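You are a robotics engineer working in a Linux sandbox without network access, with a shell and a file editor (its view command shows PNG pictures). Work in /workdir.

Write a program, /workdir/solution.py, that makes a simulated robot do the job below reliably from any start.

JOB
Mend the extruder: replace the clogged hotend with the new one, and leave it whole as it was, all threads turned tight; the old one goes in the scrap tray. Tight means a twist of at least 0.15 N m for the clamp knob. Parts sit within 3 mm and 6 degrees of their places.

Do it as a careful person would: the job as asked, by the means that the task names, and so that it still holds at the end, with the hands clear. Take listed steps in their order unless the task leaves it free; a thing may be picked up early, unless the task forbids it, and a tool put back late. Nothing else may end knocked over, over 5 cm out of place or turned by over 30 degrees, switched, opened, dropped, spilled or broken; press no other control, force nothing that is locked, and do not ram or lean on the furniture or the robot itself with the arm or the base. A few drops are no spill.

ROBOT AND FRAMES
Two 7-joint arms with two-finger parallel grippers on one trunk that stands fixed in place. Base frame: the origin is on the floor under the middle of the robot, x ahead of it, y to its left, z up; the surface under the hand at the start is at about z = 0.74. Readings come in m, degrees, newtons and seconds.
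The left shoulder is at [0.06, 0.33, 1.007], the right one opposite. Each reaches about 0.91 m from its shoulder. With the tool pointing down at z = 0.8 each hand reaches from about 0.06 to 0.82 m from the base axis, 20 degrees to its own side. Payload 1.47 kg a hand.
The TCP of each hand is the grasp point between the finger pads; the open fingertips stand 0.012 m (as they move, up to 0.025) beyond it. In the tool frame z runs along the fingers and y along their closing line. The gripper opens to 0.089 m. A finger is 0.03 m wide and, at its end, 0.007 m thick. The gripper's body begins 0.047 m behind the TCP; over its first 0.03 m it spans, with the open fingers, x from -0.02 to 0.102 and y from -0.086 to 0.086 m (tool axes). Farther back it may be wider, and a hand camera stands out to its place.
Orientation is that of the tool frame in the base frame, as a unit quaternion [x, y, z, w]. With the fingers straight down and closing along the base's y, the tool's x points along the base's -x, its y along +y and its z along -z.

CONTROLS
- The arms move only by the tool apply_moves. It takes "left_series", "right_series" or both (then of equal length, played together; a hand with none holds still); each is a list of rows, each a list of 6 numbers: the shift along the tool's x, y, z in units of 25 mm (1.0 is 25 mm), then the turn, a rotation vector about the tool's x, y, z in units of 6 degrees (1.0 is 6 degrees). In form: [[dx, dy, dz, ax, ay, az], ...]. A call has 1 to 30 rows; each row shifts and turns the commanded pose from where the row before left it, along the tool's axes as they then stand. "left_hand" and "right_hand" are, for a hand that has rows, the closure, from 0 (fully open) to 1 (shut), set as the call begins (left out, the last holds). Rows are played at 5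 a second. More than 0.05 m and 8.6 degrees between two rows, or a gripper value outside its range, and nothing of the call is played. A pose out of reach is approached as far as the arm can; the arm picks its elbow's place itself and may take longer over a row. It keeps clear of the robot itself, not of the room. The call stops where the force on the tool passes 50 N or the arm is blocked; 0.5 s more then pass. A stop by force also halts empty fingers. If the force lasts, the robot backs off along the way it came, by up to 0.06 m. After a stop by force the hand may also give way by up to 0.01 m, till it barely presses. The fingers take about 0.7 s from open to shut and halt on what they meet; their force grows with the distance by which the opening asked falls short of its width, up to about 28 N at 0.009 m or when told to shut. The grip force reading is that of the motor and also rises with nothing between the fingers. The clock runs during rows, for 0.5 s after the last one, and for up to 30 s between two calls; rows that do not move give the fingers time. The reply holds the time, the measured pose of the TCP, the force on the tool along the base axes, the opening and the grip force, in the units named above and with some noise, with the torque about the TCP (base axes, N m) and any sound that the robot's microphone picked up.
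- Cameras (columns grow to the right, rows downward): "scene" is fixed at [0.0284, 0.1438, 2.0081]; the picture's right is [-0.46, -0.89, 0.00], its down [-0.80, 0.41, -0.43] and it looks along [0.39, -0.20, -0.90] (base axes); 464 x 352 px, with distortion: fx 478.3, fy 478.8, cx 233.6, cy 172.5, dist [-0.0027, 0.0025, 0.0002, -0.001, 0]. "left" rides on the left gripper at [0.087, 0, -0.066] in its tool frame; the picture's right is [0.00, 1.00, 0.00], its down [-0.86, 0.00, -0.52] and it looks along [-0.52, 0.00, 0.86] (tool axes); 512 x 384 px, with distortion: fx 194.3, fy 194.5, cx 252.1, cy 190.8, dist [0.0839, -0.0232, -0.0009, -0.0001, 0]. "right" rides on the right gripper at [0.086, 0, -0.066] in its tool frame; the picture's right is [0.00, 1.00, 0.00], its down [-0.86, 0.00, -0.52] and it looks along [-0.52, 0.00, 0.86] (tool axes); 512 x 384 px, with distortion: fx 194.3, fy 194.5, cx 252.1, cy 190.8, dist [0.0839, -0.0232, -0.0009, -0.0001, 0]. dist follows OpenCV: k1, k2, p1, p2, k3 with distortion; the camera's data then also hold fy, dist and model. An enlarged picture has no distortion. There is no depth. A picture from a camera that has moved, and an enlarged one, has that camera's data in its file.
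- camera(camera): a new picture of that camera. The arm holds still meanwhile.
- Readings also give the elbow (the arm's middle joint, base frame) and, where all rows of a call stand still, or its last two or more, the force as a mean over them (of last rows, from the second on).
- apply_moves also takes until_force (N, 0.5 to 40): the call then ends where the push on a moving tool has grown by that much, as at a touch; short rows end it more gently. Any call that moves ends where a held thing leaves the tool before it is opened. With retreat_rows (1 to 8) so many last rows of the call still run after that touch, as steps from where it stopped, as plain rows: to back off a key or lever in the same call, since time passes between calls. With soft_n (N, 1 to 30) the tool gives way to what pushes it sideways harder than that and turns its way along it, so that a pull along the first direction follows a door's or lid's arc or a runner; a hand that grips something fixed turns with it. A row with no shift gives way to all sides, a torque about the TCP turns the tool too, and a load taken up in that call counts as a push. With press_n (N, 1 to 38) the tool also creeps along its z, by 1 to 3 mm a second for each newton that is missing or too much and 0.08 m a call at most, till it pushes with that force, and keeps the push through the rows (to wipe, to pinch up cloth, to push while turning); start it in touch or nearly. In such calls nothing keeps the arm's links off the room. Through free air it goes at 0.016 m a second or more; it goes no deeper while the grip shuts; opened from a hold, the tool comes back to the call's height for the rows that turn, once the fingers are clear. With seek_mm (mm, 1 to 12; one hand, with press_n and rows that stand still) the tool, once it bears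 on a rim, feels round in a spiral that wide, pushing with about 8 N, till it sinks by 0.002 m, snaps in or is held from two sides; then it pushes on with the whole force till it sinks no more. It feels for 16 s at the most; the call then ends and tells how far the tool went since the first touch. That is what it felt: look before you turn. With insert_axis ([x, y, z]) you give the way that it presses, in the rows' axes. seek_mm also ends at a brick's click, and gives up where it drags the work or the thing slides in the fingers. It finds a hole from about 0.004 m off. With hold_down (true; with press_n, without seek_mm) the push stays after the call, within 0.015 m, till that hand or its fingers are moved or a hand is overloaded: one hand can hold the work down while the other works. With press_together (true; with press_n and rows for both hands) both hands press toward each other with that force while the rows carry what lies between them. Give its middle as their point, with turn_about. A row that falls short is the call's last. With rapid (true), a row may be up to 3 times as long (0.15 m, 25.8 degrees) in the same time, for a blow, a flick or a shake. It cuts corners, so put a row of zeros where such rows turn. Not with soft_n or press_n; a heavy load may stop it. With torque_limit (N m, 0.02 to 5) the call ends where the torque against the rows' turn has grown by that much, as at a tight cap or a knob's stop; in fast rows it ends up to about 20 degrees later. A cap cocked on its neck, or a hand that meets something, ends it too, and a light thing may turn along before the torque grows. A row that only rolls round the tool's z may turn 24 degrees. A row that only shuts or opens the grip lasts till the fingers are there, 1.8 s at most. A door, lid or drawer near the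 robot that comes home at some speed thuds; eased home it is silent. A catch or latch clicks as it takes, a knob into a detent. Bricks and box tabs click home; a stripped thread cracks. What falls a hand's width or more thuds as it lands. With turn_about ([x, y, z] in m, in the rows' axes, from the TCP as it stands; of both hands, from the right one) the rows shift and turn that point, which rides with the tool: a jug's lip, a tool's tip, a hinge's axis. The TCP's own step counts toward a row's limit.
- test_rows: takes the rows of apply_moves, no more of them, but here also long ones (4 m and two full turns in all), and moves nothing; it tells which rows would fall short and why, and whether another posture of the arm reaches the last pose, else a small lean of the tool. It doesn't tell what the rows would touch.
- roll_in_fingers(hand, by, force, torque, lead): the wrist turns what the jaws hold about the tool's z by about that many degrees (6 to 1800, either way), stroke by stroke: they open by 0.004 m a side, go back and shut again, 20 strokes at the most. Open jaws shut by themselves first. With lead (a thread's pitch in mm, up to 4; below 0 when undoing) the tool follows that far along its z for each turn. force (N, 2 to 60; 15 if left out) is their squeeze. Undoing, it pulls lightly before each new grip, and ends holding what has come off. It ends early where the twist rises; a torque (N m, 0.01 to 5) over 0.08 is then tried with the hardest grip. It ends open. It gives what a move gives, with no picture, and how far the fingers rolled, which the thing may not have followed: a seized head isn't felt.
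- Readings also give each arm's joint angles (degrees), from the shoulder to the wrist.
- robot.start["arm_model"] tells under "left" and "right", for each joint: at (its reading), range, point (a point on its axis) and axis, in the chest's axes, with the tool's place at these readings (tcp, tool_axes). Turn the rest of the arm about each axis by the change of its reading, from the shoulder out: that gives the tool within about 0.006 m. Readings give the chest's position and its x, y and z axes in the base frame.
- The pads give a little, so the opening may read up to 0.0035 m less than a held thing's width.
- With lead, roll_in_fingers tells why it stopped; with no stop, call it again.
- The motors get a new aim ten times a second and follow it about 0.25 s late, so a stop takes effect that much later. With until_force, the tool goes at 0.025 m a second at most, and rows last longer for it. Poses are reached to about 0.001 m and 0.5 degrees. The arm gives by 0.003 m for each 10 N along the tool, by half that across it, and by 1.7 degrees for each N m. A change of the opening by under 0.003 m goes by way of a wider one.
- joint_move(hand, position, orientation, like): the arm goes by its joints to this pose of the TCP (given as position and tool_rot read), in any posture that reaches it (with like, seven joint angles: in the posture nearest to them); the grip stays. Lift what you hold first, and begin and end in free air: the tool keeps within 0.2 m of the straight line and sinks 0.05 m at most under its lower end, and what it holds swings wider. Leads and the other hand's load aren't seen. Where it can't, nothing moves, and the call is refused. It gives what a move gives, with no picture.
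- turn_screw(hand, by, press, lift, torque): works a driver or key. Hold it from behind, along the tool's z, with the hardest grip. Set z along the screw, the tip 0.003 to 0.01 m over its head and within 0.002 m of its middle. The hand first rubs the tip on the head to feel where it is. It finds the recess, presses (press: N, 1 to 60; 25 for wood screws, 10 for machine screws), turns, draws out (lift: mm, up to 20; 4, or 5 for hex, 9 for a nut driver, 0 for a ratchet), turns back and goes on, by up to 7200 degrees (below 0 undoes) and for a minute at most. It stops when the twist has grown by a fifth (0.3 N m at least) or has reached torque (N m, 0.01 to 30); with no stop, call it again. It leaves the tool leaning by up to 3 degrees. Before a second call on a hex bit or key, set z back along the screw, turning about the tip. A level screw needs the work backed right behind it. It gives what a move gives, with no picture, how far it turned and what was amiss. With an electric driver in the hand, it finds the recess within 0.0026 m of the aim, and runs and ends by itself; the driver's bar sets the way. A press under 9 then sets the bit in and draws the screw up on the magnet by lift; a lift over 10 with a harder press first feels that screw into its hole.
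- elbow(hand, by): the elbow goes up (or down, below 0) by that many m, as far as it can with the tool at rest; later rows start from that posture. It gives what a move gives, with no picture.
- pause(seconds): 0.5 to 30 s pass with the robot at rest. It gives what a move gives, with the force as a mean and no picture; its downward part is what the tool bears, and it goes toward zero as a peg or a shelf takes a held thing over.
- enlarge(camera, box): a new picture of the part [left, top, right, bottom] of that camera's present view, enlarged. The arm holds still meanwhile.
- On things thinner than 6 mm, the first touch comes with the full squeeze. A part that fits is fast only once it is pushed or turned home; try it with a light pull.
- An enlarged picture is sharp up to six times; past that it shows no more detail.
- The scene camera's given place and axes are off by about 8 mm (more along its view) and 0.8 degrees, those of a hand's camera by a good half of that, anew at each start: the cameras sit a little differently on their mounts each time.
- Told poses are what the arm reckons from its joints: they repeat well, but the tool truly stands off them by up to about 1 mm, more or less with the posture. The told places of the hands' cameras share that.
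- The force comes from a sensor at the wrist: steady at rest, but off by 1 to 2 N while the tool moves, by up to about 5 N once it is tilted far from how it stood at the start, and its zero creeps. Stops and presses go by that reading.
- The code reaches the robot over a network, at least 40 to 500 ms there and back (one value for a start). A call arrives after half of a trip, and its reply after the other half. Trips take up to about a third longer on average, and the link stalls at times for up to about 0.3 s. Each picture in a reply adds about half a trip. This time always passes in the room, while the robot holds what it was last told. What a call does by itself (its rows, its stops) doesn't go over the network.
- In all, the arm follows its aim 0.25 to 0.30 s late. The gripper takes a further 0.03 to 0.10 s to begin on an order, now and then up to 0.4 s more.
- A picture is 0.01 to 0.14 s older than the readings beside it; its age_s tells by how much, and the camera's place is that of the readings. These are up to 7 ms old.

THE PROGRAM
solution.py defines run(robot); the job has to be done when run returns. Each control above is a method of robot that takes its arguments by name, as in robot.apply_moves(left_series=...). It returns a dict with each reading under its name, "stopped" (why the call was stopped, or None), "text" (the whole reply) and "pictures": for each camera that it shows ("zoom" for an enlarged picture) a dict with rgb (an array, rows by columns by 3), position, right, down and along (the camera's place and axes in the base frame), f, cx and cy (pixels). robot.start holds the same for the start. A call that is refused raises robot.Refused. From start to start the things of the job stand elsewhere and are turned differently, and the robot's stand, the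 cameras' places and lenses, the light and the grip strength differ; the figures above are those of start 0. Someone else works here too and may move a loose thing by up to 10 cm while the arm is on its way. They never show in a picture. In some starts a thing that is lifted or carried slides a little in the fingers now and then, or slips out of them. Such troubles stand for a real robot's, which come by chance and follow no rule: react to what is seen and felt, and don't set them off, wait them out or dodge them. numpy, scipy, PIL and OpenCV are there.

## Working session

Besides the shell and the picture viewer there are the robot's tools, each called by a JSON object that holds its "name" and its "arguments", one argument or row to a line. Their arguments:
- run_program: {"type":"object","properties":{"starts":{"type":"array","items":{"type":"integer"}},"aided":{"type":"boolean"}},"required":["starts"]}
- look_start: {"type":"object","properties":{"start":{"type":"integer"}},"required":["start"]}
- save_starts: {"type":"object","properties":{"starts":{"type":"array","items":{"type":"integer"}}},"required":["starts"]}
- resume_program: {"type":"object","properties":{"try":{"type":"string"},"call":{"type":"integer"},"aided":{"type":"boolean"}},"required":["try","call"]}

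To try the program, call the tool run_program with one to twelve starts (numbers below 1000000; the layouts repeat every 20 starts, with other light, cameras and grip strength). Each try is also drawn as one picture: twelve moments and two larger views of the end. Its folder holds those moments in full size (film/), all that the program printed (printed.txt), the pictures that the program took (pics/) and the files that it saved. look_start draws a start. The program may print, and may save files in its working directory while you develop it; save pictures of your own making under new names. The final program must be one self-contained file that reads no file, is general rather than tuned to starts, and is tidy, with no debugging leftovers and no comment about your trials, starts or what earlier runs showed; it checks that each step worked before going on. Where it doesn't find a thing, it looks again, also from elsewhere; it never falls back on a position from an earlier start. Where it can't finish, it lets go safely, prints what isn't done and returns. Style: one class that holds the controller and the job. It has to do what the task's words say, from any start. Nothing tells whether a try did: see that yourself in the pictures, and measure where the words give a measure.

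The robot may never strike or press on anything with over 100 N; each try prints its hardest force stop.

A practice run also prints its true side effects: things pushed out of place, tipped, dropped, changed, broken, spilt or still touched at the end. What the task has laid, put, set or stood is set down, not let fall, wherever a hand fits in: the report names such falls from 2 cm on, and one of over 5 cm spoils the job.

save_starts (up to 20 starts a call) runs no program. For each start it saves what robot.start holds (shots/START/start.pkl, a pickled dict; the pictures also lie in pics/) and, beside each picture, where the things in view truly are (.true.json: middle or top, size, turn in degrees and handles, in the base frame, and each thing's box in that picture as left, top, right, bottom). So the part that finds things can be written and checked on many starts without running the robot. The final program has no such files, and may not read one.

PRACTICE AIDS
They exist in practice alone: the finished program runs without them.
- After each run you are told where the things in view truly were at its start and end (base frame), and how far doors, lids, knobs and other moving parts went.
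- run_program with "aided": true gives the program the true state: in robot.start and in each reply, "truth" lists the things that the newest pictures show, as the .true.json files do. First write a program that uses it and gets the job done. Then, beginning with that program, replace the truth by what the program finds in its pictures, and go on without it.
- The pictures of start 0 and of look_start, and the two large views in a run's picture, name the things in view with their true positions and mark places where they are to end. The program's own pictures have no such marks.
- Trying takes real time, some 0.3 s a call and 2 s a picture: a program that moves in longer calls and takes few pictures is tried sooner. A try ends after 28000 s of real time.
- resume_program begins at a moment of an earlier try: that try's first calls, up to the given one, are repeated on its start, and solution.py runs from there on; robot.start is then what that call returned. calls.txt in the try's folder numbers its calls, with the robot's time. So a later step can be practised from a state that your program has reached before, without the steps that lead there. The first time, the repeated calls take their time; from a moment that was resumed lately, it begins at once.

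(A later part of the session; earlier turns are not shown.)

```bash
cd /workdir; cat dev/p2_vision.py
```

```text
class Mender:
    """The controller and the job."""

    def __init__(self, robot):
        self.robot = robot
        self.reply = robot.start
        self.aim = {hand: self.tool(hand) for hand in SHOULDER}
        self.home = dict(self.aim)
        self.busy = set(SHOULDER)
        self.gain, self.mount, self.error = {}, {}, {}
        self.calibrated = set()
        self.places = {}            # name: (what carries it: None, "body" or a hand; its pose in that frame)
        self.mat = np.zeros(MAP_SIZE, bool)
        self.worker = "right"
        self.tight = set()

    # ---------------------------------------------------------------- where things are

    def tool(self, hand):
        return pose(self.reply[hand + "_position"], Rotation.from_quat(self.reply[hand + "_tool_rot"]).as_matrix())

    def frame(self, carrier):
        return np.eye(4) if carrier is None else self.tool(carrier) if carrier in SHOULDER else self.where(carrier)

    def where(self, name):
        carrier, T = self.places[name]
        return self.frame(carrier) @ T

    def note(self, name, T, carrier=None):
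        self.places[name] = carrier, inv(self.frame(carrier)) @ T

    def middle(self, name):
        return apply(self.where(name), PARTS[name].shape.middle)

    def outline(self, name):
        return apply(self.where(name), PARTS[name].shape.points)

    def with_parts(self, name):
        """The thing and what is fitted to it, as models with their poses in its frame."""
        return [(PARTS[name].shape, np.eye(4))] + [
            (PARTS[other].shape, T) for other, (carrier, T) in self.places.items() if carrier == name]

    def surroundings(self, name, view):
        """All else that the view may show."""
        return view.fingers + [(PARTS[other].shape, self.where(other)) for other, (carrier, _) in self.places.items()
                               if name not in (other, carrier)]

    def in_tray(self, points):
        return "tray" in self.places and (abs(apply(inv(self.where("tray")), points)[:, :2]) < (0.064, 0.054)).all()

    def resting(self, name, T):
        """The pose T, moved up or down so that the thing stands on the mat or on the tray's floor."""
        points = apply(T, PARTS[name].shape.points)
        ground = TABLE + 4 * MM * (name not in ("tray", "body") and self.in_tray(points.mean(0)[None]))
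        return raised(T, ground - points[:, 2].min())

    # ---------------------------------------------------------------- pictures

    def view_from(self, hand, picture):
        """A picture made ready for fitting: no distortion, no colour cast, the camera's error taken out."""
        rgb, f, centre = picture["rgb"], picture["f"], np.array([picture["cx"], picture["cy"]])
        if picture.get("dist") is not None:
            lens, plain = (np.array([[f, 0, centre[0]], [0, fy, centre[1]], [0, 0, 1]]) for fy in (picture["fy"], f))
            rgb = cv2.undistort(rgb, lens, np.array(picture["dist"]), None, plain)
        axes = np.c_[picture["right"], picture["down"], picture["along"]]
        told = pose(picture["position"], Rotation.from_matrix(axes).as_matrix())
        if hand not in self.gain:
            pixels = rgb.reshape(-1, 3).astype(float)
            red, green, blue = pixels.T
            bluish = (blue > 1.25 * red) & (blue > 1.08 * green) & (blue > 40) & (blue < 200)
            self.gain[hand] = MAT_RGB / np.median(pixels[bluish], axis=0) if bluish.any() else np.ones(3)
            self.mount[hand] = Record(T=inv(self.tool(hand)) @ told, f=f, centre=centre, size=rgb.shape[1::-1])
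            self.error[hand] = np.eye(4)
        tone = np.log((rgb * self.gain[hand]).astype(np.float32) + 12) @ TO_TONE.T
        return Record(hand=hand, told=told, T=told @ self.error[hand], f=f, centre=centre, tone=tone, blurred={},
                      size=rgb.shape[1::-1], fingers=[(fingers(self.reply[hand + "_finger_gap"]), self.tool(hand))])

    def look(self, hand, point, span):
        """An enlarged view that shows `span` to each side of the point."""
        mount = self.mount[hand]
        x, y, z = apply(inv(self.tool(hand) @ mount.T @ self.error[hand]), point)
        size = np.array(mount.size)
        half = size / 2 * np.clip(span * mount.f / max(z, 0.02) / (size[1] / 2), 1 / 6, 1)
        at = np.clip(np.array([x, y]) / max(z, 0.02) * mount.f + mount.centre, half, size - half)
        reply = self.robot.enlarge(camera=hand, box=[int(round(edge)) for edge in (*(at - half), *(at + half))])
        return self.view_from(hand, reply["pictures"]["zoom"])

    def look_round(self, hand):
        """The camera's whole view; it also adds to the map of the mat."""
        return self.chart(self.view_from(hand, self.robot.camera(camera=hand)["pictures"][hand]))

    def chart(self, view):
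        pixels, depth = self.project(view, np.c_[CELLS, np.full(len(CELLS), TABLE)])
        shown = np.flatnonzero(self.inside(view, pixels) & (depth > 0.05) & (depth < 0.7))
        u, v = np.round(pixels[shown]).astype(int).T
        self.mat.flat[shown[self.likeness(self.blur(view, 1.0)[v, u], MATERIAL["mat"]) > 0.55]] = True
        return view

    @staticmethod
    def project(view, points):
        P = apply(inv(view.T), points)
        return P[..., :2] / np.maximum(P[..., 2:], 1e-3) * view.f + view.centre, P[..., 2]

    @staticmethod
    def inside(view, pixels):
        return ((pixels > 4) & (pixels < np.subtract(view.size, 5))).all(-1)

    @staticmethod
    def rays(view, pixels):
        return np.c_[(pixels - view.centre) / view.f, np.ones(len(pixels))] @ view.T[:3, :3].T

    @staticmethod
    def blur(view, by):
        by = round(by * 4) / 4
        if by not in view.blurred:
            view.blurred[by] = cv2.GaussianBlur(view.tone, (0, 0), by)
        return view.blurred[by]

    @staticmethod
    def likeness(tone, material):
        """From 0 to 1: how well a tone suits the material."""
        return 1 / (1 + ((((tone - TONES[material]) / SPREADS[material]) ** 2).sum(-1) / 6) ** 2)

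    def cast(self, view, things, pixels):
        """What these pixels would show: the depth, the material, and which of the things it is (-1: none)."""
        rays = self.rays(view, pixels)
        depth, material, which = np.full(len(rays), np.inf), np.zeros(len(rays), int), np.full(len(rays), -1)
        units = rays / norm(rays, axis=1)[:, None]
        for i, (shape, T) in enumerate(things):
            middle = apply(T, shape.middle) - view.T[:3, 3]
            near = np.flatnonzero(middle @ middle - (units @ middle) ** 2 < shape.radius ** 2)
            if not len(near):
                continue
            slope = rays[near] @ T[:3, :3] @ shape.normals.T + 1e-12
            reach = (shape.depths - shape.normals @ apply(inv(T), view.T[:3, 3])) / slope
            entries = np.where(slope < 0, reach, -np.inf)
            enter = np.maximum.reduceat(entries, shape.first, axis=1)
            leave = np.minimum.reduceat(np.where(slope > 0, reach, np.inf), shape.first, axis=1)
            hits = np.where((enter < leave) & (enter > 0), enter, np.inf)
            front = hits.min(1) < depth[near]
            face = np.where(shape.solid == hits[front].argmin(1)[:, None], entries[front], -np.inf).argmax(1)
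            depth[near[front]], material[near[front]], which[near[front]] = hits[front].min(1), shape.materials[face], i
        return depth, material, which

    def drawn(self, view, things, others=(), count=30):
        """A grid of pixels over the things: those that show them, their materials, and the area of each."""
        corners, depth = self.project(view, np.vstack([apply(T, shape.points[::5]) for shape, T in things]))
        low, high = corners.min(0), corners.max(0)
        step = np.sqrt(np.prod(high - low + 1)) / count
        pixels = np.mgrid[low[0]:high[0]:step, low[1]:high[1]:step].reshape(2, -1).T
        _, material, which = self.cast(view, [*things, *others], pixels)
        own = (which >= 0) & (which < len(things))
        return pixels[own], material[own], (step * depth.mean() / view.f) ** 2

    def edges(self, view, things, others, reach):
        """Points on the things' visible edges, each with how far the picture's edge lies from it."""
        P, along = [], []
        for shape, T in things:
            facing = (shape.normals @ apply(inv(T), view.T[:3, 3]) > shape.depths)[shape.faces]
            used = np.where(shape.outline_only, facing[:, 0] != facing[:, 1], facing.any(1))
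            P.append(apply(T, shape.points[used]))
            along.append(shape.tangents[used] @ T[:3, :3].T)
        P, along = np.vstack(P), np.vstack(along)
        pixels, depth = self.project(view, P)
        across = (self.project(view, P + along * 1e-4)[0] - pixels)[:, ::-1] * (1, -1)
        across /= norm(across, axis=1)[:, None] + 1e-12
        aside = across * (0.03 * MM * view.f / np.maximum(depth, 0.02))[:, None]
        nearest, material, which = (a.reshape(2, -1) for a in self.cast(
            view, [*things, *others], np.vstack([pixels + aside, pixels - aside])))
        shown = (self.inside(view, pixels) & (depth > 0.02) & (nearest.min(0) > depth - 1.5 * MM)
                 & ((which >= 0) & (which < len(things))).any(0) & (material[0] != material[1])
                 & (material != MATERIAL["hand"]).all(0))
        if shown.sum() < 15:
            return None
        P, pixels, depth, across = P[shown], pixels[shown], depth[shown], across[shown]
        step = TONES[material[0, shown]] - TONES[material[1, shown]]
        size = norm(step, axis=1)
        span = max(2.5, reach * view.f / np.median(depth))
        blur = max(0.75, span / 8)
        ticks = np.arange(-12, 13) * span / 10
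        at = (pixels[:, None] + ticks[:, None] * across[:, None]).astype(np.float32)
        profile = cv2.remap(self.blur(view, blur), at, None, cv2.INTER_LINEAR, borderMode=cv2.BORDER_REPLICATE)
        profile = np.einsum("ntc,nc->nt", profile, step / size[:, None])
        rise = (profile[:, 2:] - profile[:, :-2]) / (span / 5) * 2.5 * np.hypot(blur, 1)
        peak = (rise[:, 1:-1] >= rise[:, 2:]) & (rise[:, 1:-1] >= rise[:, :-2])
        merit = peak * np.tanh(1.5 * rise[:, 1:-1] / size[:, None]) * np.exp(-0.85 * (ticks[2:-2] / span) ** 2)
        best = merit.argmax(1)
        before, top, after = (rise[np.arange(len(best)), best + k] for k in range(3))
        between = np.clip((before - after) / np.minimum(2 * (before - 2 * top + after), -1e-9), -0.5, 0.5)
        strength = (merit.max(1) > 0) * np.clip((top - 0.04) / 0.15, 0, 1) * np.clip(3 * top / size, 0, 1)
        normal = np.c_[across, -(across * (pixels - view.centre)).sum(1) / view.f] @ view.T[:3, :3].T
        return Record(points=P, normal=normal, strength=strength, pixel=np.median(depth) / view.f,
                      miss=(ticks[2:-2][best] + between * span / 10) * depth / view.f)

    def fit(self, name, view, guess, spread, axes=np.eye(3), reach=4 * MM, whole=False):
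        """The pose near `guess` at which the thing's edges lie on the picture's, and how well they do (0 to 1).

        `spread` is how far it may be off, along and about `axes`, in mm and degrees. With `whole`, the parts
        fitted to it count as well.
        """
        group, others = self.with_parts(name), self.surroundings(name, view)
        own = len(group) if whole else 1
        about = pose(apply(guess, PARTS[name].shape.middle), axes)
        stiffness = 1 / (np.array(spread) * ([MM] * 3 + [DEG] * 3)) ** 2

        def moved(change):
            return about @ pose(change[:3], change[3:]) @ inv(about) @ guess

        def settle(change, spans):
            for span in spans:
                things = [(shape.rough if span > MM and shape.rough else shape, moved(change) @ T) for shape, T in group]
                edges = self.edges(view, things[:own], things[own:] + others, span)
                if edges is None:
                    return Record(T=guess, change=change, match=0, edge=0, cover=0)
                normal = edges.normal @ axes
                J = np.c_[normal, np.cross(apply(inv(about), edges.points) - change[:3], normal)]
                scale = max(span / 3, 0.6 * edges.pixel)
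                weight = edges.strength / (1 + (edges.miss / scale) ** 2) / (2 * scale) ** 2
                known = J.T @ (J * weight[:, None])
                change = change + np.linalg.solve(known + np.diag(stiffness),
                                                  J.T @ (weight * edges.miss) - stiffness * change)
            edge = np.mean((np.abs(edges.miss) < max(0.5 * MM, edges.pixel)) & (edges.strength > 0.3))
            pixels, material, _ = self.drawn(view, things[:own], things[own:] + others)
            shown = self.inside(view, pixels)
            u, v = np.round(pixels[shown]).astype(int).T
            cover = self.likeness(view.tone[v, u], material[shown]).mean() if shown.sum() > 20 else 0
            return Record(T=moved(change), change=change, match=min(edge, cover + 0.1), edge=edge, cover=cover,
                          about=about, known=known)

        fits = [settle(np.zeros(6), [*np.geomspace(reach, 1.2 * MM, 7), MM, MM, MM])]
        if PARTS[name].shape.rough and fits[0].match > 0.3:
            fin = np.r_[axes.T @ fits[0].T[:3, 0] * FIN * MM, 0, 0, 0]
            fits += [settle(fits[0].change + side * fin, [MM] * 4) for side in (-1, 1)]
        return max(fits, key=lambda fit: fit.edge + fit.cover)

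    def on_table(self, hand):
        """How a thing that rests on the table may be off its guessed pose, as this camera sees it."""
        height, tilt = (0.4, 0.15) if hand in self.calibrated else (6, 0.7)
        return 10, 10, height, tilt, tilt, 15

    def evidence(self, name, view):
        """For each material and pixel: how much better it suits the picture than what is known to be there."""
        grid = np.mgrid[1:view.size[0]:3, 1:view.size[1]:3].T
        behind = self.cast(view, self.surroundings(name, view), grid.reshape(-1, 2))[1].reshape(grid.shape[:2])
        behind = cv2.resize(behind.astype(np.uint8), view.size, interpolation=cv2.INTER_NEAREST)
        explained = self.likeness(view.tone, behind) + 0.15
        hidden = cv2.dilate(np.uint8(behind == MATERIAL["hand"]), np.ones((5, 5))) > 0
        return np.array([np.where(hidden, 0, self.likeness(view.tone, m) - explained) for m in range(len(MATERIALS))])

    def patches(self, name, view, evidence):
        """Places by the mat where the thing's colour shows, in a patch of about its size."""
        info = PARTS[name]
        mask = evidence[info.colour] > 0.3
        join = max(1, round(0.1 * info.shape.radius * view.f / (view.T[2, 3] - TABLE + 0.05)))
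        labels = ndimage.label(cv2.dilate(np.uint8(mask), np.ones((2 * join + 1,) * 2)))[0]
        mat, found = self.likeness(self.blur(view, 1.0), MATERIAL["mat"]) > 0.55, []
        for label in np.flatnonzero(np.bincount(labels[mask], minlength=1) > 5):
            pixels = np.argwhere((labels == label) & mask)[:, ::-1]
            spot = self.on_level(view, pixels.mean(0), TABLE + 0.015)
            pixel = self.project(view, spot)[1] / view.f
            share = len(pixels) * pixel ** 2 / info.patch
            if pixel > 0 and 0.1 < share < 4 and 0.15 < spot[0] < 0.95 and abs(spot[1]) < 0.75:
                low, high = (np.maximum(bound, 0).astype(int) for bound in (
                    pixels.min(0) - 0.015 / pixel, pixels.max(0) + 0.015 / pixel))
                ground = mat[low[1]:high[1], low[0]:high[0]].mean()
                found += [(abs(np.log(share)) - 2 * ground, spot)] if ground > 0.08 else []
        return [spot for _, spot in sorted(found, key=lambda patch: patch[0])[:4]]

    def search(self, name, view):
        """Look for the thing all over the view, lying in any way. Gives the best fit, or None."""
        info, evidence, fits = PARTS[name], self.evidence(name, view), []
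        steps = np.mgrid[-6:7, -6:7].reshape(2, -1).T * info.shape.radius
        for spot in self.patches(name, view, evidence):
            centre, depth = self.project(view, spot)
            guesses = []
            for rest in self.rests(name):
                T = self.resting(name, pose(spot - apply(rest, info.shape.middle)) @ rest)
                things = [(shape.rough or shape, T @ fitted) for shape, fitted in self.with_parts(name)]
                pixels, material, area = self.drawn(view, things, count=22)
                marked = material == info.colour
                if not marked.any():
                    continue
                shift, weight = centre - pixels[marked].mean(0), area * (1 + marked / marked.mean())
                for fineness in (9, 45):
                    tried = shift + steps * view.f / depth / fineness
                    u, v = np.clip(np.round(pixels + tried[:, None]), 0, np.subtract(view.size, 1)).astype(int).T
                    score = weight @ evidence[material[:, None], v, u]
                    shift = tried[score.argmax()]
                middle = apply(T, info.shape.middle)
                moved = self.on_level(view, self.project(view, middle)[0] + shift, middle[2])
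                guesses.append((score.max(), pose(moved - middle) @ T))
            guesses.sort(key=lambda guess: -guess[0])
            fits += [self.fit(name, view, T, self.on_table(view.hand), reach=info.shape.radius / 12 + 2 * MM, whole=True)
                     for score, T in guesses[:4] if score > 0.7 * guesses[0][0] > 0]
        best = max(fits, key=lambda fit: fit.match, default=None)
        return best if best and best.match > 0.55 else None

    def on_level(self, view, pixel, height):
        ray = self.rays(view, pixel[None])[0]
        return view.T[:3, 3] + ray * (height - view.T[2, 3]) / min(ray[2], -1e-3)

    @staticmethod
    def rests(name):
        """The ways in which the thing may lie."""
        return [spin(yaw) for yaw in range(0, PARTS[name].turns or 1, 12)]

    def level(self, name, T):
        """The pose of a thing that was seen on the table, with the camera's tilt and height error taken out."""
        up = T[2, :3]
        rest = max(self.rests(name), key=lambda rest: rest[2, :3] @ up)
        tilt = Rotation.align_vectors([[0, 0, 1]], [T[:3, :3] @ rest[2, :3]])[0].as_matrix()
        about = pose(apply(T, PARTS[name].shape.middle))
        return self.resting(name, about @ pose(turn=tilt) @ inv(about) @ T)

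    def solve_camera(self, hand, sightings):
        """The camera's error on its mount that makes several views of the extruder agree."""
        start = self.where("body")
        roots = [np.linalg.cholesky(fit.known + 1e-6 * np.eye(6)).T for _, fit in sightings]

        def misfit(x):
            error, body = pose(x[:3], x[3:6]), start @ pose((*x[6:8], 0), (0, 0, x[8]))
            rows = [x[:3] / (5 * MM), x[3:6] / (0.5 * DEG)]
            for (view, fit), root in zip(sightings, roots):
                seen = view.T @ inv(view.told @ error) @ body
                rows.append(root @ offset(inv(fit.about) @ seen @ inv(fit.T) @ fit.about) / 2)
            return np.concatenate(rows)

        x = least_squares(misfit, np.zeros(9), x_scale=MM, loss="soft_l1").x
        self.error[hand] = pose(x[:3], x[3:6])
        self.note("body", start @ pose((*x[6:8], 0), (0, 0, x[8])))
        return max(norm(apply(view.told @ self.error[hand] @ inv(view.T) @ fit.T, BODY.middle) - self.middle("body"))
                   for view, fit in sightings)
```

```bash
cd /workdir; cat dev/p3_motion.py
```

```text
    # ---------------------------------------------------------------- moving

    def play(self, hand, poses, gap=None, **options):
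        """Take the tool through the poses, a row for each. False if it was stopped on the way."""
        if gap is not None:
            options[hand + "_hand"] = float(np.clip(1 - gap / WIDEST, 0, 1))
        rows = np.round([offset(inv(a) @ b) / ROW for a, b in zip([self.aim[hand], *poses], poses)], 6)
        if ((norm(rows[:, 3:], axis=1) > 1.4) & rows[:, :5].any(1)).any():
            options["rapid"] = True
        for first in range(0, len(rows), 30):
            options[hand + "_series"] = rows[first:first + 30].tolist()
            self.reply = {**self.reply, **self.robot.apply_moves(**options)}
            if self.reply["stopped"]:
                self.aim[hand] = self.tool(hand)
                return False
        self.aim[hand] = poses[-1]
        return True

    def grip(self, hand, gap):
        """Move the fingers with the arm at rest. Gives the opening that they come to."""
        self.play(hand, [self.aim[hand]], gap)
        return self.reply[hand + "_finger_gap"]

    def feel(self, hand):
        """The upward force on the tool at rest."""
        self.reply = {**self.reply, **self.robot.pause(seconds=0.5)}
        return self.reply.get(hand + "_mean force", self.reply[hand + "_wrist_force"])[2]

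    @staticmethod
    def straight(start, end, step):
        """Poses along the straight way between two that differ little in their turn."""
        way = offset(inv(start) @ end)
        count = int(max(1, np.ceil(norm(way[:3]) / step - 0.01), np.ceil(norm(way[3:]) / (8 * DEG))))
        return [start @ pose(*np.split(way * (i + 1) / count, 2)) for i in range(count)]

    def across(self, hand, start, end, step):
        """Poses along an eased way between two, with the wrist rolling the way round that its joint allows."""
        last_joint = self.reply[hand + "_joint angles"][6]
        near = (160 - last_joint if hand == "right" else 178 + last_joint) + bearing(hand, start[:3, 3])
        yaws = near + wrapped(heading(start) - near), roll(hand, end) + bearing(hand, end[:3, 3])
        a, b = (np.r_[T[:3, 3], yaw, offset(inv(downward(T[:3, 3], yaw)) @ T)[3:]] for T, yaw in zip((start, end), yaws))
        count = int(1 + 1.5 * max(norm((b - a)[:3]) / step, abs(b[3] - a[3]) / 22, norm((b - a)[4:]) / (8 * DEG)))
        poses = []
        for u in np.arange(1, count + 1) / count:
            share = u * u * (3 - 2 * u)
            now = a + (b - a) * share
            now[2] = a[2] + (b - a)[2] * (share ** 3 if b[2] < a[2] else 1 - (1 - share) ** 3)
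            poses.append(downward(now[:3], now[3]) @ pose(turn=now[4:]))
        return poses

    def load(self, hand):
        return next((name for name, (carrier, _) in self.places.items() if carrier == hand), None)

    def passing(self, hand, T):
        """The pose T, raised if need be so that the hand and its load pass over what lies below."""
        name, lowest = self.load(hand), HOVER
        if name:
            own = apply(T @ self.places[name][1], PARTS[name].shape.points)
            others = np.vstack([self.outline(other) for other in self.places if other != name])
            near = norm(others[:, :2] - own[:, :2].mean(0), axis=1) < PARTS[name].shape.radius + 0.03
            lowest = T[2, 3] - own[:, 2].min() + others[near, 2].max(initial=TABLE + 0.027) + 7 * MM
        return raised(T, max(0, lowest - T[2, 3]))

    def travel(self, hand, target, gap=None):
        """Go over everything on the way to a pose at or above the target. False if the hand's load fell."""
        self.make_way(hand)
        name, start, end = self.load(hand), self.passing(hand, self.aim[hand]), self.passing(hand, target)
        way = self.across(hand, start, end, 0.02 if name else 0.045)
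        if name:
            heights = [self.passing(hand, raised(T, TABLE - T[2, 3]))[2, 3] for T in way]
            heights = np.r_[start[2, 3], ndimage.maximum_filter1d(heights, 3), end[2, 3]]
            rows = np.arange(len(heights))
            heights = (heights - 8 * MM * abs(rows - rows[:, None])).max(1)
            way = [raised(T, height - T[2, 3]) for T, height in zip(way, heights[1:])]
            way += self.straight(way[-1], end, 0.01)[:-1]
        rise = self.straight(self.aim[hand], start, 0.02) + [start] if start[2, 3] > self.aim[hand][2, 3] + MM else []
        arrived = self.play(hand, rise + way + [end], gap)
        if name and not self.holds(hand, name):
            return False
        if not arrived or norm(self.tool(hand)[:3, 3] - end[:3, 3]) > 0.01:
            raise RuntimeError(f"the {hand} arm did not get where it had to go ({self.reply['stopped']})")
        return True

    def make_way(self, hand):
        """Take the other arm out of this one's way."""
        self.busy.add(hand)
        for other in self.busy - {hand}:
            y = self.home[other][1, 3]
            place = np.array([0.35, 0.42, 1.05] if other == "left" else [0.32, min(y, -0.27), 1.05])
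            start = self.passing(other, self.aim[other])
            self.play(other, self.straight(self.aim[other], start, 0.02)
                      + self.across(other, start, downward(place, bearing(other, place) + 40), 0.045))
            self.busy.remove(other)

    def lower(self, hand, target, beyond=0, force=3):
        """Go down to the target, or a little beyond, until something is felt. Gives how far above it that was."""
        for _ in range(2):
            start, end = self.aim[hand], raised(target, -beyond)
            height = start[2, 3] - target[2, 3]
            over, slow = (raised(target, by) for by in (max(height - 3 * MM, 0), min(max(height - 3 * MM, 0), 4 * MM)))
            way = self.straight(start, over, 5 * MM)
            way += self.straight(over, slow, 5 * MM) if height > 7.5 * MM else []
            way += self.straight(way[-1], end, 2 * MM if beyond else 4 * MM)
            if self.play(hand, way, until_force=force) or self.tool(hand)[2, 3] < target[2, 3] + MM:
                break
        return self.tool(hand)[2, 3] - target[2, 3]

    def holds(self, hand, name):
        """Whether the part is still between the fingers; if not, it is taken to lie below them."""
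        if abs(self.reply[hand + "_finger_gap"] - PARTS[name].width) < 5 * MM:
            return True
        self.note(name, self.resting(name, self.where(name)))
        return False

    def release(self, hand, name, carrier=None):
        self.note(name, self.where(name), carrier)
        self.grip(hand, PARTS[name].opening)

    # ---------------------------------------------------------------- where the hands can go

    def margin(self):
        """For each cell of the map, how far it lies inside the open part of the mat."""
        clear = self.mat.copy()
        for name, (carrier, _) in self.places.items():
            if carrier is None:
                clear.flat[norm(CELLS - self.middle(name)[:2], axis=1) < 0.6 * PARTS[name].shape.radius] = True
        clear = ndimage.distance_transform_edt(ndimage.distance_transform_edt(~clear) <= 6) > 6
        labels = ndimage.label(clear)[0]
        clear = ndimage.binary_fill_holes(labels == np.bincount(labels[clear]).argmax())
        return (ndimage.distance_transform_edt(clear) - ndimage.distance_transform_edt(~clear)) * CELL

    def room(self, T, margin):
        """How far the gripper's body stays from what stands round the mat."""
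        points = apply(T, GRIPPER)
        inside = ndimage.map_coordinates(margin, ((points[:, :2] - MAP_CORNER) / CELL).T, order=1, mode="nearest")
        wall = CELLS[margin.ravel() > 0, 1].min()
        return min((inside + LEAN * (points[:, 2] - TABLE)).min(), points[:, 1].min() - wall)

    def finger_room(self, name, T):
        """How far the open fingers stay from other things when they go down to T."""
        others = np.vstack([self.outline(other) for other in self.places if other != name])
        x, y, z = apply(inv(T), others).T
        half = PARTS[name].opening / 2
        apart = np.hypot(np.maximum(abs(x) - 0.015, 0), np.maximum(abs(abs(y) - half - 5 * MM) - 5 * MM, 0))
        return apart[z < fingertip(2 * half)].min(initial=0.02)

    @staticmethod
    def reaches(hand, T):
        return 0.2 < norm(T[:2, 3] - SHOULDER[hand]) < REACH and ROLL[0] <= roll(hand, T) <= ROLL[1]

    @staticmethod
    def over(hand, point, height, wrist):
        """The tool above a point, or as near as the arm gets, with the wrist at this roll."""
        way = point[:2] - SHOULDER[hand]
        limit = np.sqrt((REACH - 0.01) ** 2 - (height - TABLE - 0.02) ** 2)
        place = SHOULDER[hand] + way * np.clip(norm(way), 0.28, limit) / norm(way)
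        return downward((*place, height), bearing(hand, place) + wrist)

    def free_spot(self, name, hands):
        """The nearest place on the mat where the part and these hands have room."""
        lack = np.maximum(0.12 - self.margin().ravel(), 0) / 3
        for other in set(self.places) - {name}:
            apart = norm(CELLS - self.middle(other)[:2], axis=1) - PARTS[other].shape.radius
            lack += np.maximum(PARTS[name].shape.radius + 0.03 - apart, 0)
        for hand in hands:
            out = norm(CELLS - SHOULDER[hand], axis=1)
            lack += np.maximum(out - (REACH - 0.05), 0) + np.maximum(0.3 - out, 0)
        return CELLS[(norm(CELLS - self.middle(name)[:2], axis=1) + 30 * lack).argmin()]
```

```bash
cd /workdir; cat dev/p4_job.py
```

```text
    # ---------------------------------------------------------------- finding things

    def spot(self, hand, name):
        """Look for the thing from where the hand is now."""
        view = self.look_round(hand)
        for place in self.patches(name, view, self.evidence(name, view)):
            fit = self.search(name, self.look(hand, place, 1.7 * PARTS[name].shape.radius + 0.015))
            if fit:
                self.note(name, self.level(name, fit.T))
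                return True
        return False

    def find(self, hand, name):
        """Look for the thing from here, from above where it was last, and then from all over the mat."""
        if self.spot(hand, name):
            return
        centre = CELLS[self.margin().ravel() > 0].mean(0)
        lookouts = [(self.middle(name), 0.16)] if name in self.places else []
        for point, height in lookouts + [(centre + (0, side), 0.22) for side in (0, 0.15, -0.15)]:
            for wrist in (40, 160, 280):
                T = self.over(hand, point, TABLE + height, wrist)
                if self.room(T, self.margin()) > 0.01:
                    self.travel(hand, T)
                    if self.spot(hand, name):
                        return
        raise RuntimeError(f"the {name} was not to be seen")

    def refit(self, name, view):
        """Bring the place of a thing that stands on the table up to date. False if the view doesn't show it."""
        fit = self.fit(name, view, self.where(name), self.on_table(view.hand))
        if fit.match < 0.65:
            fit = self.search(name, view) or fit
        if fit.match > 0.55:
            self.note(name, self.level(name, fit.T))
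        return fit.match > 0.55

    def see(self, hand, name):
        """Check where the thing lies, from close by. False if it had to be searched for."""
        base = self.places[name][0] or name
        view = self.look(hand, self.middle(base), PARTS[base].shape.radius + 0.012)
        if not self.refit(base, view):
            self.find(hand, base)
            return False
        if base != name:
            fit = self.fit(name, view, self.where(name), (1, 1, 0.5, 0.5, 0.5, 1), reach=2 * MM)
            if fit.match < 0.45:
                self.note(name, self.resting(name, self.where(name)))
                self.find(hand, name)
                return False
            self.note(name, fit.T, base)
        return True

    def see_held(self, hand, name, view):
        """Bring up to date how the part sits in the fingers. False if the view doesn't tell."""
        guess, axes = self.where(name), self.tool(hand)[:3, :3]
        fit = self.fit(name, view, guess, (0.5, 0.3, 0.5, 0.3, 0.5, 0.5), axes, reach=2.5 * MM)
        if fit.match < 0.6 or norm(apply(fit.T, PARTS[name].shape.middle) - self.middle(name)) > MM:
            fit = self.fit(name, view, guess, (4, 0.3, 4, 0.5, 8, 0.5), axes, reach=6 * MM)
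        if fit.match > 0.5:
            self.note(name, fit.T, hand)
        return fit.match > 0.5

    def survey(self):
        """Find the extruder, the tray and the new hotend, and choose the hand that does the work."""
        for hand in SHOULDER:
            self.chart(self.view_from(hand, self.robot.start["pictures"][hand]))
        for name in ("old hotend", "clamp", "shroud", *KNOBS):
            self.places[name] = "body", PARTS[name].seat
        for name, hands in (("body", "right left"), ("tray", "left right"), ("new hotend", "left right")):
            if not any(self.spot(hand, name) for hand in hands.split()):
                self.find("right", name)
        if norm(self.where("body")[:2, 3] - SHOULDER["right"]) > REACH:
            self.worker = "left"
        self.calibrate(self.worker)

    def calibrate(self, hand):
        """Work out how the hand's camera really sits, from views of the extruder from four sides."""
        for _ in range(3):
            self.error[hand], sightings = np.eye(4), []
            for wrist, ahead, height in ((20, 0.01, 0.12), (110, -0.02, 0.098), (200, 0.02, 0.098), (290, -0.01, 0.12)):
                T = self.over(hand, self.middle("body"), TABLE + height, wrist) @ pose((ahead, 0, 0))
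                self.travel(hand, T, WIDEST)
                view = self.look(hand, self.middle("body"), BODY.radius + 0.012)
                if self.refit("body", view):
                    sightings.append((view, self.fit("body", view, self.where("body"), self.on_table(hand))))
                    self.look_round(hand)
                else:
                    self.find(hand, "body")
            sightings = [(view, fit) for view, fit in sightings if fit.match > 0.55]
            if len(sightings) >= 3 and self.solve_camera(hand, sightings) < 1.5 * MM:
                self.calibrated.add(hand)
                return
        raise RuntimeError("the views of the extruder did not agree")

    # ---------------------------------------------------------------- picking up

    def takers(self, goal):
        """The hands that can take a part to this goal."""
        if goal != "tray":
            return [self.worker]
        return [hand for hand in SHOULDER if norm(self.middle("tray")[:2] - SHOULDER[hand]) < REACH - 0.02]

    def choose_grip(self, name, goal):
        """The best hand for the part, and its pose when it grips."""
        info, margin, options = PARTS[name], self.margin(), []
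        seated = self.places[name][0] == "body"
        for hand in [self.worker] if seated else SHOULDER:
            for turn in range(0, 360, 15 if name in KNOBS else 180):
                T = self.where(name) @ info.hold @ spin(turn)
                if seated:
                    T = downward(T[:3, 3], heading(T))
                if not self.reaches(hand, T):
                    continue
                cost = 3 * (hand not in self.takers(goal)) + (hand not in self.busy)
                cost += 2 * (turn and info.turns == 360 and (seated or goal == "seat"))
                cost += 200 * max(0, -self.room(T, margin))
                cost += 0 if seated else 500 * max(0, 4 * MM - self.finger_room(name, T))
                wanted = ROLL[0] if seated and name in KNOBS and goal == "aside" else roll(hand, self.aim[hand])
                options.append((cost + abs(roll(hand, T) - wanted) / 600, hand, T))
        if not options:
            raise RuntimeError(f"the {name} lies out of reach")
        return min(options, key=lambda option: option[0])[1:]

    def come_to(self, name, goal):
        """Hover over the part, having just seen it. Gives the hand and its pose for the grip."""
        hand, T = self.choose_grip(name, goal)
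        for _ in range(5):
            self.travel(hand, T, self.opening(hand, name))
            seen = self.see(hand, name)
            before, (hand, T) = hand, self.choose_grip(name, goal)
            way = offset(inv(self.aim[hand]) @ T)
            if seen and hand == before and norm(way[:2]) < 0.01 and norm(way[3:]) < 20 * DEG:
                return hand, T
        raise RuntimeError(f"the {name} did not stay where it was seen")

    def opening(self, hand, name):
        return min(PARTS[name].opening + (0 if hand in self.calibrated else 0.012), WIDEST)

    def pick(self, hand, name, T):
        """Grip the part and lift it clear."""
        info, seated = PARTS[name], self.places[name][0] == "body"
        if self.lower(hand, T, force=4) > 2 * MM:
            return
        part = self.where(name)
        if name in KNOBS and seated:
            if not self.unscrew(hand, name):
                return
            part = raised(self.where("body") @ info.seat, THREAD)
            part[:2, 3] = self.tool(hand)[:2, 3]
        else:
            self.grip(hand, info.width - FIRM)
        if abs(self.reply[hand + "_finger_gap"] - info.width) > 4 * MM:
            self.grip(hand, self.opening(hand, name))
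            return
        tool = self.tool(hand)
        part = pose(-tool[:3, 1] * apply(inv(tool), apply(part, info.shape.middle))[1]) @ part
        if info.turns < 360:
            part = part @ spin(heading(tool) - heading(part @ info.hold))
        self.note(name, part, hand)
        start = self.aim[hand]
        end = raised(start, 0.027) if seated else self.passing(hand, start)
        self.play(hand, self.straight(start, end, 5 * MM), until_force=12)
        self.holds(hand, name)

    # ---------------------------------------------------------------- putting down

    def placing(self, hand, name, spot, taker):
        """The tool's pose that stands the held part on this spot, turned so that `taker` can pick it up."""
        info, margin, options = PARTS[name], self.margin(), []
        level = self.level(name, self.where(name))
        for turn in range(0, 360, 15):
            part = spin(turn) @ level
            part = self.resting(name, pose((*spot - apply(part, info.shape.middle)[:2], 0)) @ part)
            T = part @ inv(self.places[name][1])
            if self.reaches(hand, T):
                cost = abs(roll(hand, T) - roll(hand, self.aim[hand])) / 180 + 200 * max(0, 0.01 - self.room(T, margin))
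                if taker and name not in KNOBS:
                    cost += 5 * (not ROLL[0] + 20 < roll(taker, part @ info.hold) < ROLL[1] - 20)
                options.append((cost, T))
        if not options:
            raise RuntimeError(f"there is no place in reach for the {name}")
        return min(options, key=lambda option: option[0])[1]

    def set_down(self, hand, name, spot, taker=None):
        """Lower the held part onto the spot below the hand and let go of it."""
        short = self.lower(hand, self.placing(hand, name, spot, taker), beyond=6 * MM, force=2.5)
        if self.holds(hand, name) and short < 0.012:
            self.release(hand, name)
            self.note(name, self.level(name, self.where(name)))

    def set_aside(self, hand, name, taker):
        spot = self.free_spot(name, {hand, taker})
        if self.travel(hand, self.placing(hand, name, spot, taker)):
            self.see_held(hand, name, self.look(hand, self.middle(name), PARTS[name].shape.radius + 0.015))
            self.set_down(hand, name, spot, taker)

    def scrap(self, hand, name):
        spot = self.middle("tray")[:2]
        if self.travel(hand, raised(self.placing(hand, name, spot, None), 0.035)):
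            self.see_held(hand, name, self.look(hand, self.middle(name), PARTS[name].shape.radius + 0.015))
            if not self.refit("tray", self.look(hand, self.middle("tray"), TRAY.radius + 0.02)):
                self.find(hand, "tray")
            elif norm(self.middle("tray")[:2] - spot) < 0.008:
                self.set_down(hand, name, spot)

    def seating(self, hand, name):
        """The tool's pose at which the held part sits in the extruder."""
        T = self.where("body") @ PARTS[name].seat @ inv(self.places[name][1])
        if name in KNOBS:
            stud = self.where("body") @ PARTS[name].seat
            T = stud @ spin(ROLL[1] - roll(hand, T)) @ inv(stud) @ T
        return T

    def line_up(self, hand, name):
        """See the extruder and the held part in one view. False if the hand is not over the seat."""
        view = self.look(hand, (self.middle("body") + self.middle(name)) / 2, BODY.radius)
        held = self.see_held(hand, name, view)
        if not self.refit("body", view):
            self.find(hand, "body")
            return False
        if not held:
            self.set_aside(hand, name, hand)
            return False
        way = offset(inv(self.seating(hand, name)) @ self.tool(hand))
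        return norm((self.seating(hand, name) - self.tool(hand))[:2, 3]) < 6 * MM and norm(way[3:]) < 8 * DEG

    def seat(self, hand, name):
        """Lay the held part into the extruder; a knob is then screwed down."""
        knob = name in KNOBS
        approach = 0.012 if knob else 0.028
        if not self.travel(hand, raised(self.seating(hand, name), approach)):
            return
        if self.tool(hand)[2, 3] > self.seating(hand, name)[2, 3] + approach + 5 * MM:
            if not self.line_up(hand, name) or self.lower(hand, raised(self.seating(hand, name), approach)) > 2 * MM:
                return
        if not self.holds(hand, name) or not self.line_up(hand, name):
            return
        short = self.lower(hand, raised(self.seating(hand, name), THREAD * knob), beyond=2 * MM)
        if not self.holds(hand, name) or short > 1.5 * MM:
            return
        if knob:
            self.screw_on(hand, name)
        else:
            self.grip(hand, PARTS[name].opening)
        self.places[name] = "body", PARTS[name].seat

    # ---------------------------------------------------------------- the knobs

    def turn(self, hand, axis, degrees, press, gap, step=24, **options):
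        """Set the fingers, bear down with `press` newtons and turn about an upright axis. False if stopped."""
        start, about = self.aim[hand], pose((*axis[:2], 0))
        count = max(1, int(np.ceil(abs(degrees) / step - 0.01)))
        way = [about @ spin(degrees * i / count) @ inv(about) @ start for i in range(count + 1)]
        if press:
            way = [start, *(raised(T, -press * GIVE) for T in way)]
        return self.play(hand, way + [raised(way[-1], press * GIVE)], gap, **options)

    def wind(self, hand, name, wrist, place):
        """Let go of the knob, and roll the wrist to where the next stroke begins, with the TCP at this place."""
        start = self.aim[hand]
        centred = downward(place, heading(start))
        count = max(1, int(np.ceil(abs(wrist - roll(hand, start)) / 24 - 0.01)))
        way = [centred @ spin((roll(hand, start) - wrist) * (i + 1) / count) for i in range(count)]
        self.play(hand, [start, *self.straight(start, centred, 0.01), *way], PARTS[name].opening)

    def unscrew(self, hand, name):
        """Undo the knob between the open fingers. True once it is held and has come free."""
        width, place = PARTS[name].width, self.aim[hand][:3, 3]
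        self.tight.discard(name)
        for stroke in range(13):
            self.wind(hand, name, ROLL[0], place)
            unloaded = self.feel(hand) if stroke >= 7 else None
            self.turn(hand, place, ROLL[1] - ROLL[0], 4 if stroke else 12, width - FIRM)
            if abs(self.reply[hand + "_finger_gap"] - width) > 4 * MM:
                break
            if unloaded is not None:
                start = self.aim[hand]
                self.play(hand, [raised(start, 2.5 * MM)])
                if unloaded - self.feel(hand) < 1.2:
                    self.play(hand, [start])
                    return True
                self.play(hand, [start])
        self.grip(hand, PARTS[name].opening)
        return False

    def screw_on(self, hand, name):
        """Run the knob down its stud, and tighten it."""
        width = PARTS[name].width
        place = (self.where("body") @ PARTS[name].seat @ PARTS[name].hold)[:3, 3]
        for stroke in range(14):
            if not self.turn(hand, place, ROLL[0] - roll(hand, self.aim[hand]), 4, width - 4 * MM, torque_limit=0.08):
                break
            self.wind(hand, name, ROLL[1], place)
        self.tighten(hand, name, place)

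    def tighten(self, hand, name, place):
        self.wind(hand, name, np.clip(roll(hand, self.aim[hand]), ROLL[0] + 120, ROLL[1]), place)
        if not self.turn(hand, place, -75, 14, PARTS[name].width - FIRM, step=3, torque_limit=TIGHT):
            self.tight.add(name)
        self.feel(hand)
        self.grip(hand, PARTS[name].opening)

    # ---------------------------------------------------------------- the job

    def is_at(self, name, goal):
        carrier, T = self.places[name]
        if goal == "aside":
            return carrier is None
        if goal == "tray":
            return carrier is None and self.in_tray(self.outline(name))
        points = PARTS[name].shape.points
        if carrier != "body" or name in KNOBS and name not in self.tight:
            return False
        if name in KNOBS:
            points = points.mean(0)[None]
        return norm(apply(T, points) - apply(PARTS[name].seat, points), axis=1).max() < 2.5 * MM

    def put(self, hand, name, goal):
        """Take the held part to its goal, or to where it can be picked up in the way that the goal needs."""
        takers = self.takers(goal)
        slid = offset(self.places[name][1] @ PARTS[name].hold)
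        if goal == "tray" and hand in takers:
            self.scrap(hand, name)
        elif goal == "seat" and hand in takers and norm(slid[3:]) < 10 * DEG:
            self.seat(hand, name)
        elif takers:
            self.set_aside(hand, name, takers[0])
        else:
            raise RuntimeError("the tray stands out of reach")

    def bring(self, name, goal):
        """Move the part until a look shows it at its goal."""
        for _ in range(14):
            carrier = self.places[name][0]
            if carrier in SHOULDER:
                self.put(carrier, name, goal)
                continue
            hand, T = self.come_to(name, goal)
            if self.is_at(name, goal):
                return
            self.pick(hand, name, T)
        raise RuntimeError(f"the {name} did not get there in many tries")

    def clear_hands(self):
        """Set down whatever is held, and lift the hands away from the work."""
        for hand in list(self.busy):
            name = self.load(hand)
            try:
                if name:
                    self.set_aside(hand, name, hand)
            except (RuntimeError, self.robot.Refused) as trouble:
                print(f"The {name} could not be set aside: {trouble}.")
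            if self.load(hand):
                self.lower(hand, raised(self.aim[hand], TABLE - self.outline(name)[:, 2].min()))
                self.release(hand, name)
            start = self.aim[hand]
            self.play(hand, self.straight(start, raised(start, max(TABLE + 0.16 - start[2, 3], 0)), 0.02))

    def mend(self):
        steps = list(STEPS)
        try:
            self.survey()
            while steps:
                self.bring(*steps[0])
                del steps[0]
            print("The extruder is mended, and the old hotend lies in the scrap tray.")
        except (RuntimeError, self.robot.Refused) as trouble:
            print(f"Stopped: {trouble}.")
            for name, goal in steps:
                print(f"Not done: the {name} has not been {GOALS[goal]}.")
        finally:
            self.clear_hands()


def run(robot):
    Mender(robot).mend()
```

```bash
cd /workdir; cat dev/log.sh; ls runs; ls runs/007_start3 | head -50; grep -n "screw_on\|tighten" runs/007_start3/log.txt
```

```text
#!/bin/bash
# log.sh RUN from to : compact log between call numbers
awk -v a=$2 -v b=$3 '{ if (match($0,/^  #[0-9]+/)) n=substr($0,4,RLENGTH-3)+0; if (n>=a && n<=b) print }' /workdir/runs/$1/log.txt | python3 -c "
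import sys,re
out=[]
for l in sys.stdin:
    l=l.rstrip()
    if 'off aim' in l and out:
        v=[float(x) for x in re.findall(r'-?\d+\.?\d*',l)]; out[-1]+=' d(%.1f %.1f %.1f)'%tuple(v[:3]); continue
    l=l.replace('right_series','n').replace('left_series','Ln').replace('right_hand','g').replace('left_hand','g').replace(\"'\",'').replace('apply ','').replace('; the commanded pose is now the measured one','').replace(', ',' ').replace('until_force','uf').replace('stopped in row','row').replace('(right hand)','')
    l=re.sub(r'Tz\[\S+ \S+ (\S+)\]',r'Tz \1',l); l=re.sub(r' j7 \S+','',l); l=re.sub(r' +',' ',l)
    out.append(l[:230])
print('\n'.join(out))"
002_start15
003_start6
004_start6
005_start6
006_start0
006_start1
006_start13
006_start2
006_start3
006_start4
006_start5
006_start7
006_start8
006_start9
007_start0
007_start3
007_start7
007_start9
calls.txt
film
film.png
log.txt
o002.jpg
o004.jpg
o006.jpg
o009.jpg
o012.jpg
o015.jpg
o018.jpg
o021.jpg
o045.jpg
o049.jpg
o051.jpg
o075.jpg
o079.jpg
o081.jpg
o086.jpg
o090.jpg
o092.jpg
o097.jpg
o101.jpg
o103.jpg
o108.jpg
o109.jpg
o113.jpg
o115.jpg
o120.jpg
o122.jpg
o126.jpg
o128.jpg
o133.jpg
o137.jpg
o139.jpg
o144.jpg
o146.jpg
o150.jpg
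o152.jpg
o157.jpg
o179.jpg
o181.jpg
o186.jpg
o188.jpg
o192.jpg
o194.jpg
o218.jpg
pics
printed.txt
solution.py
470:> screw_on right left knob (after call 158)
501:> tighten right left knob (after call 173)
580:> screw_on right right knob (after call 195)
615:> tighten right right knob (after call 212)
```

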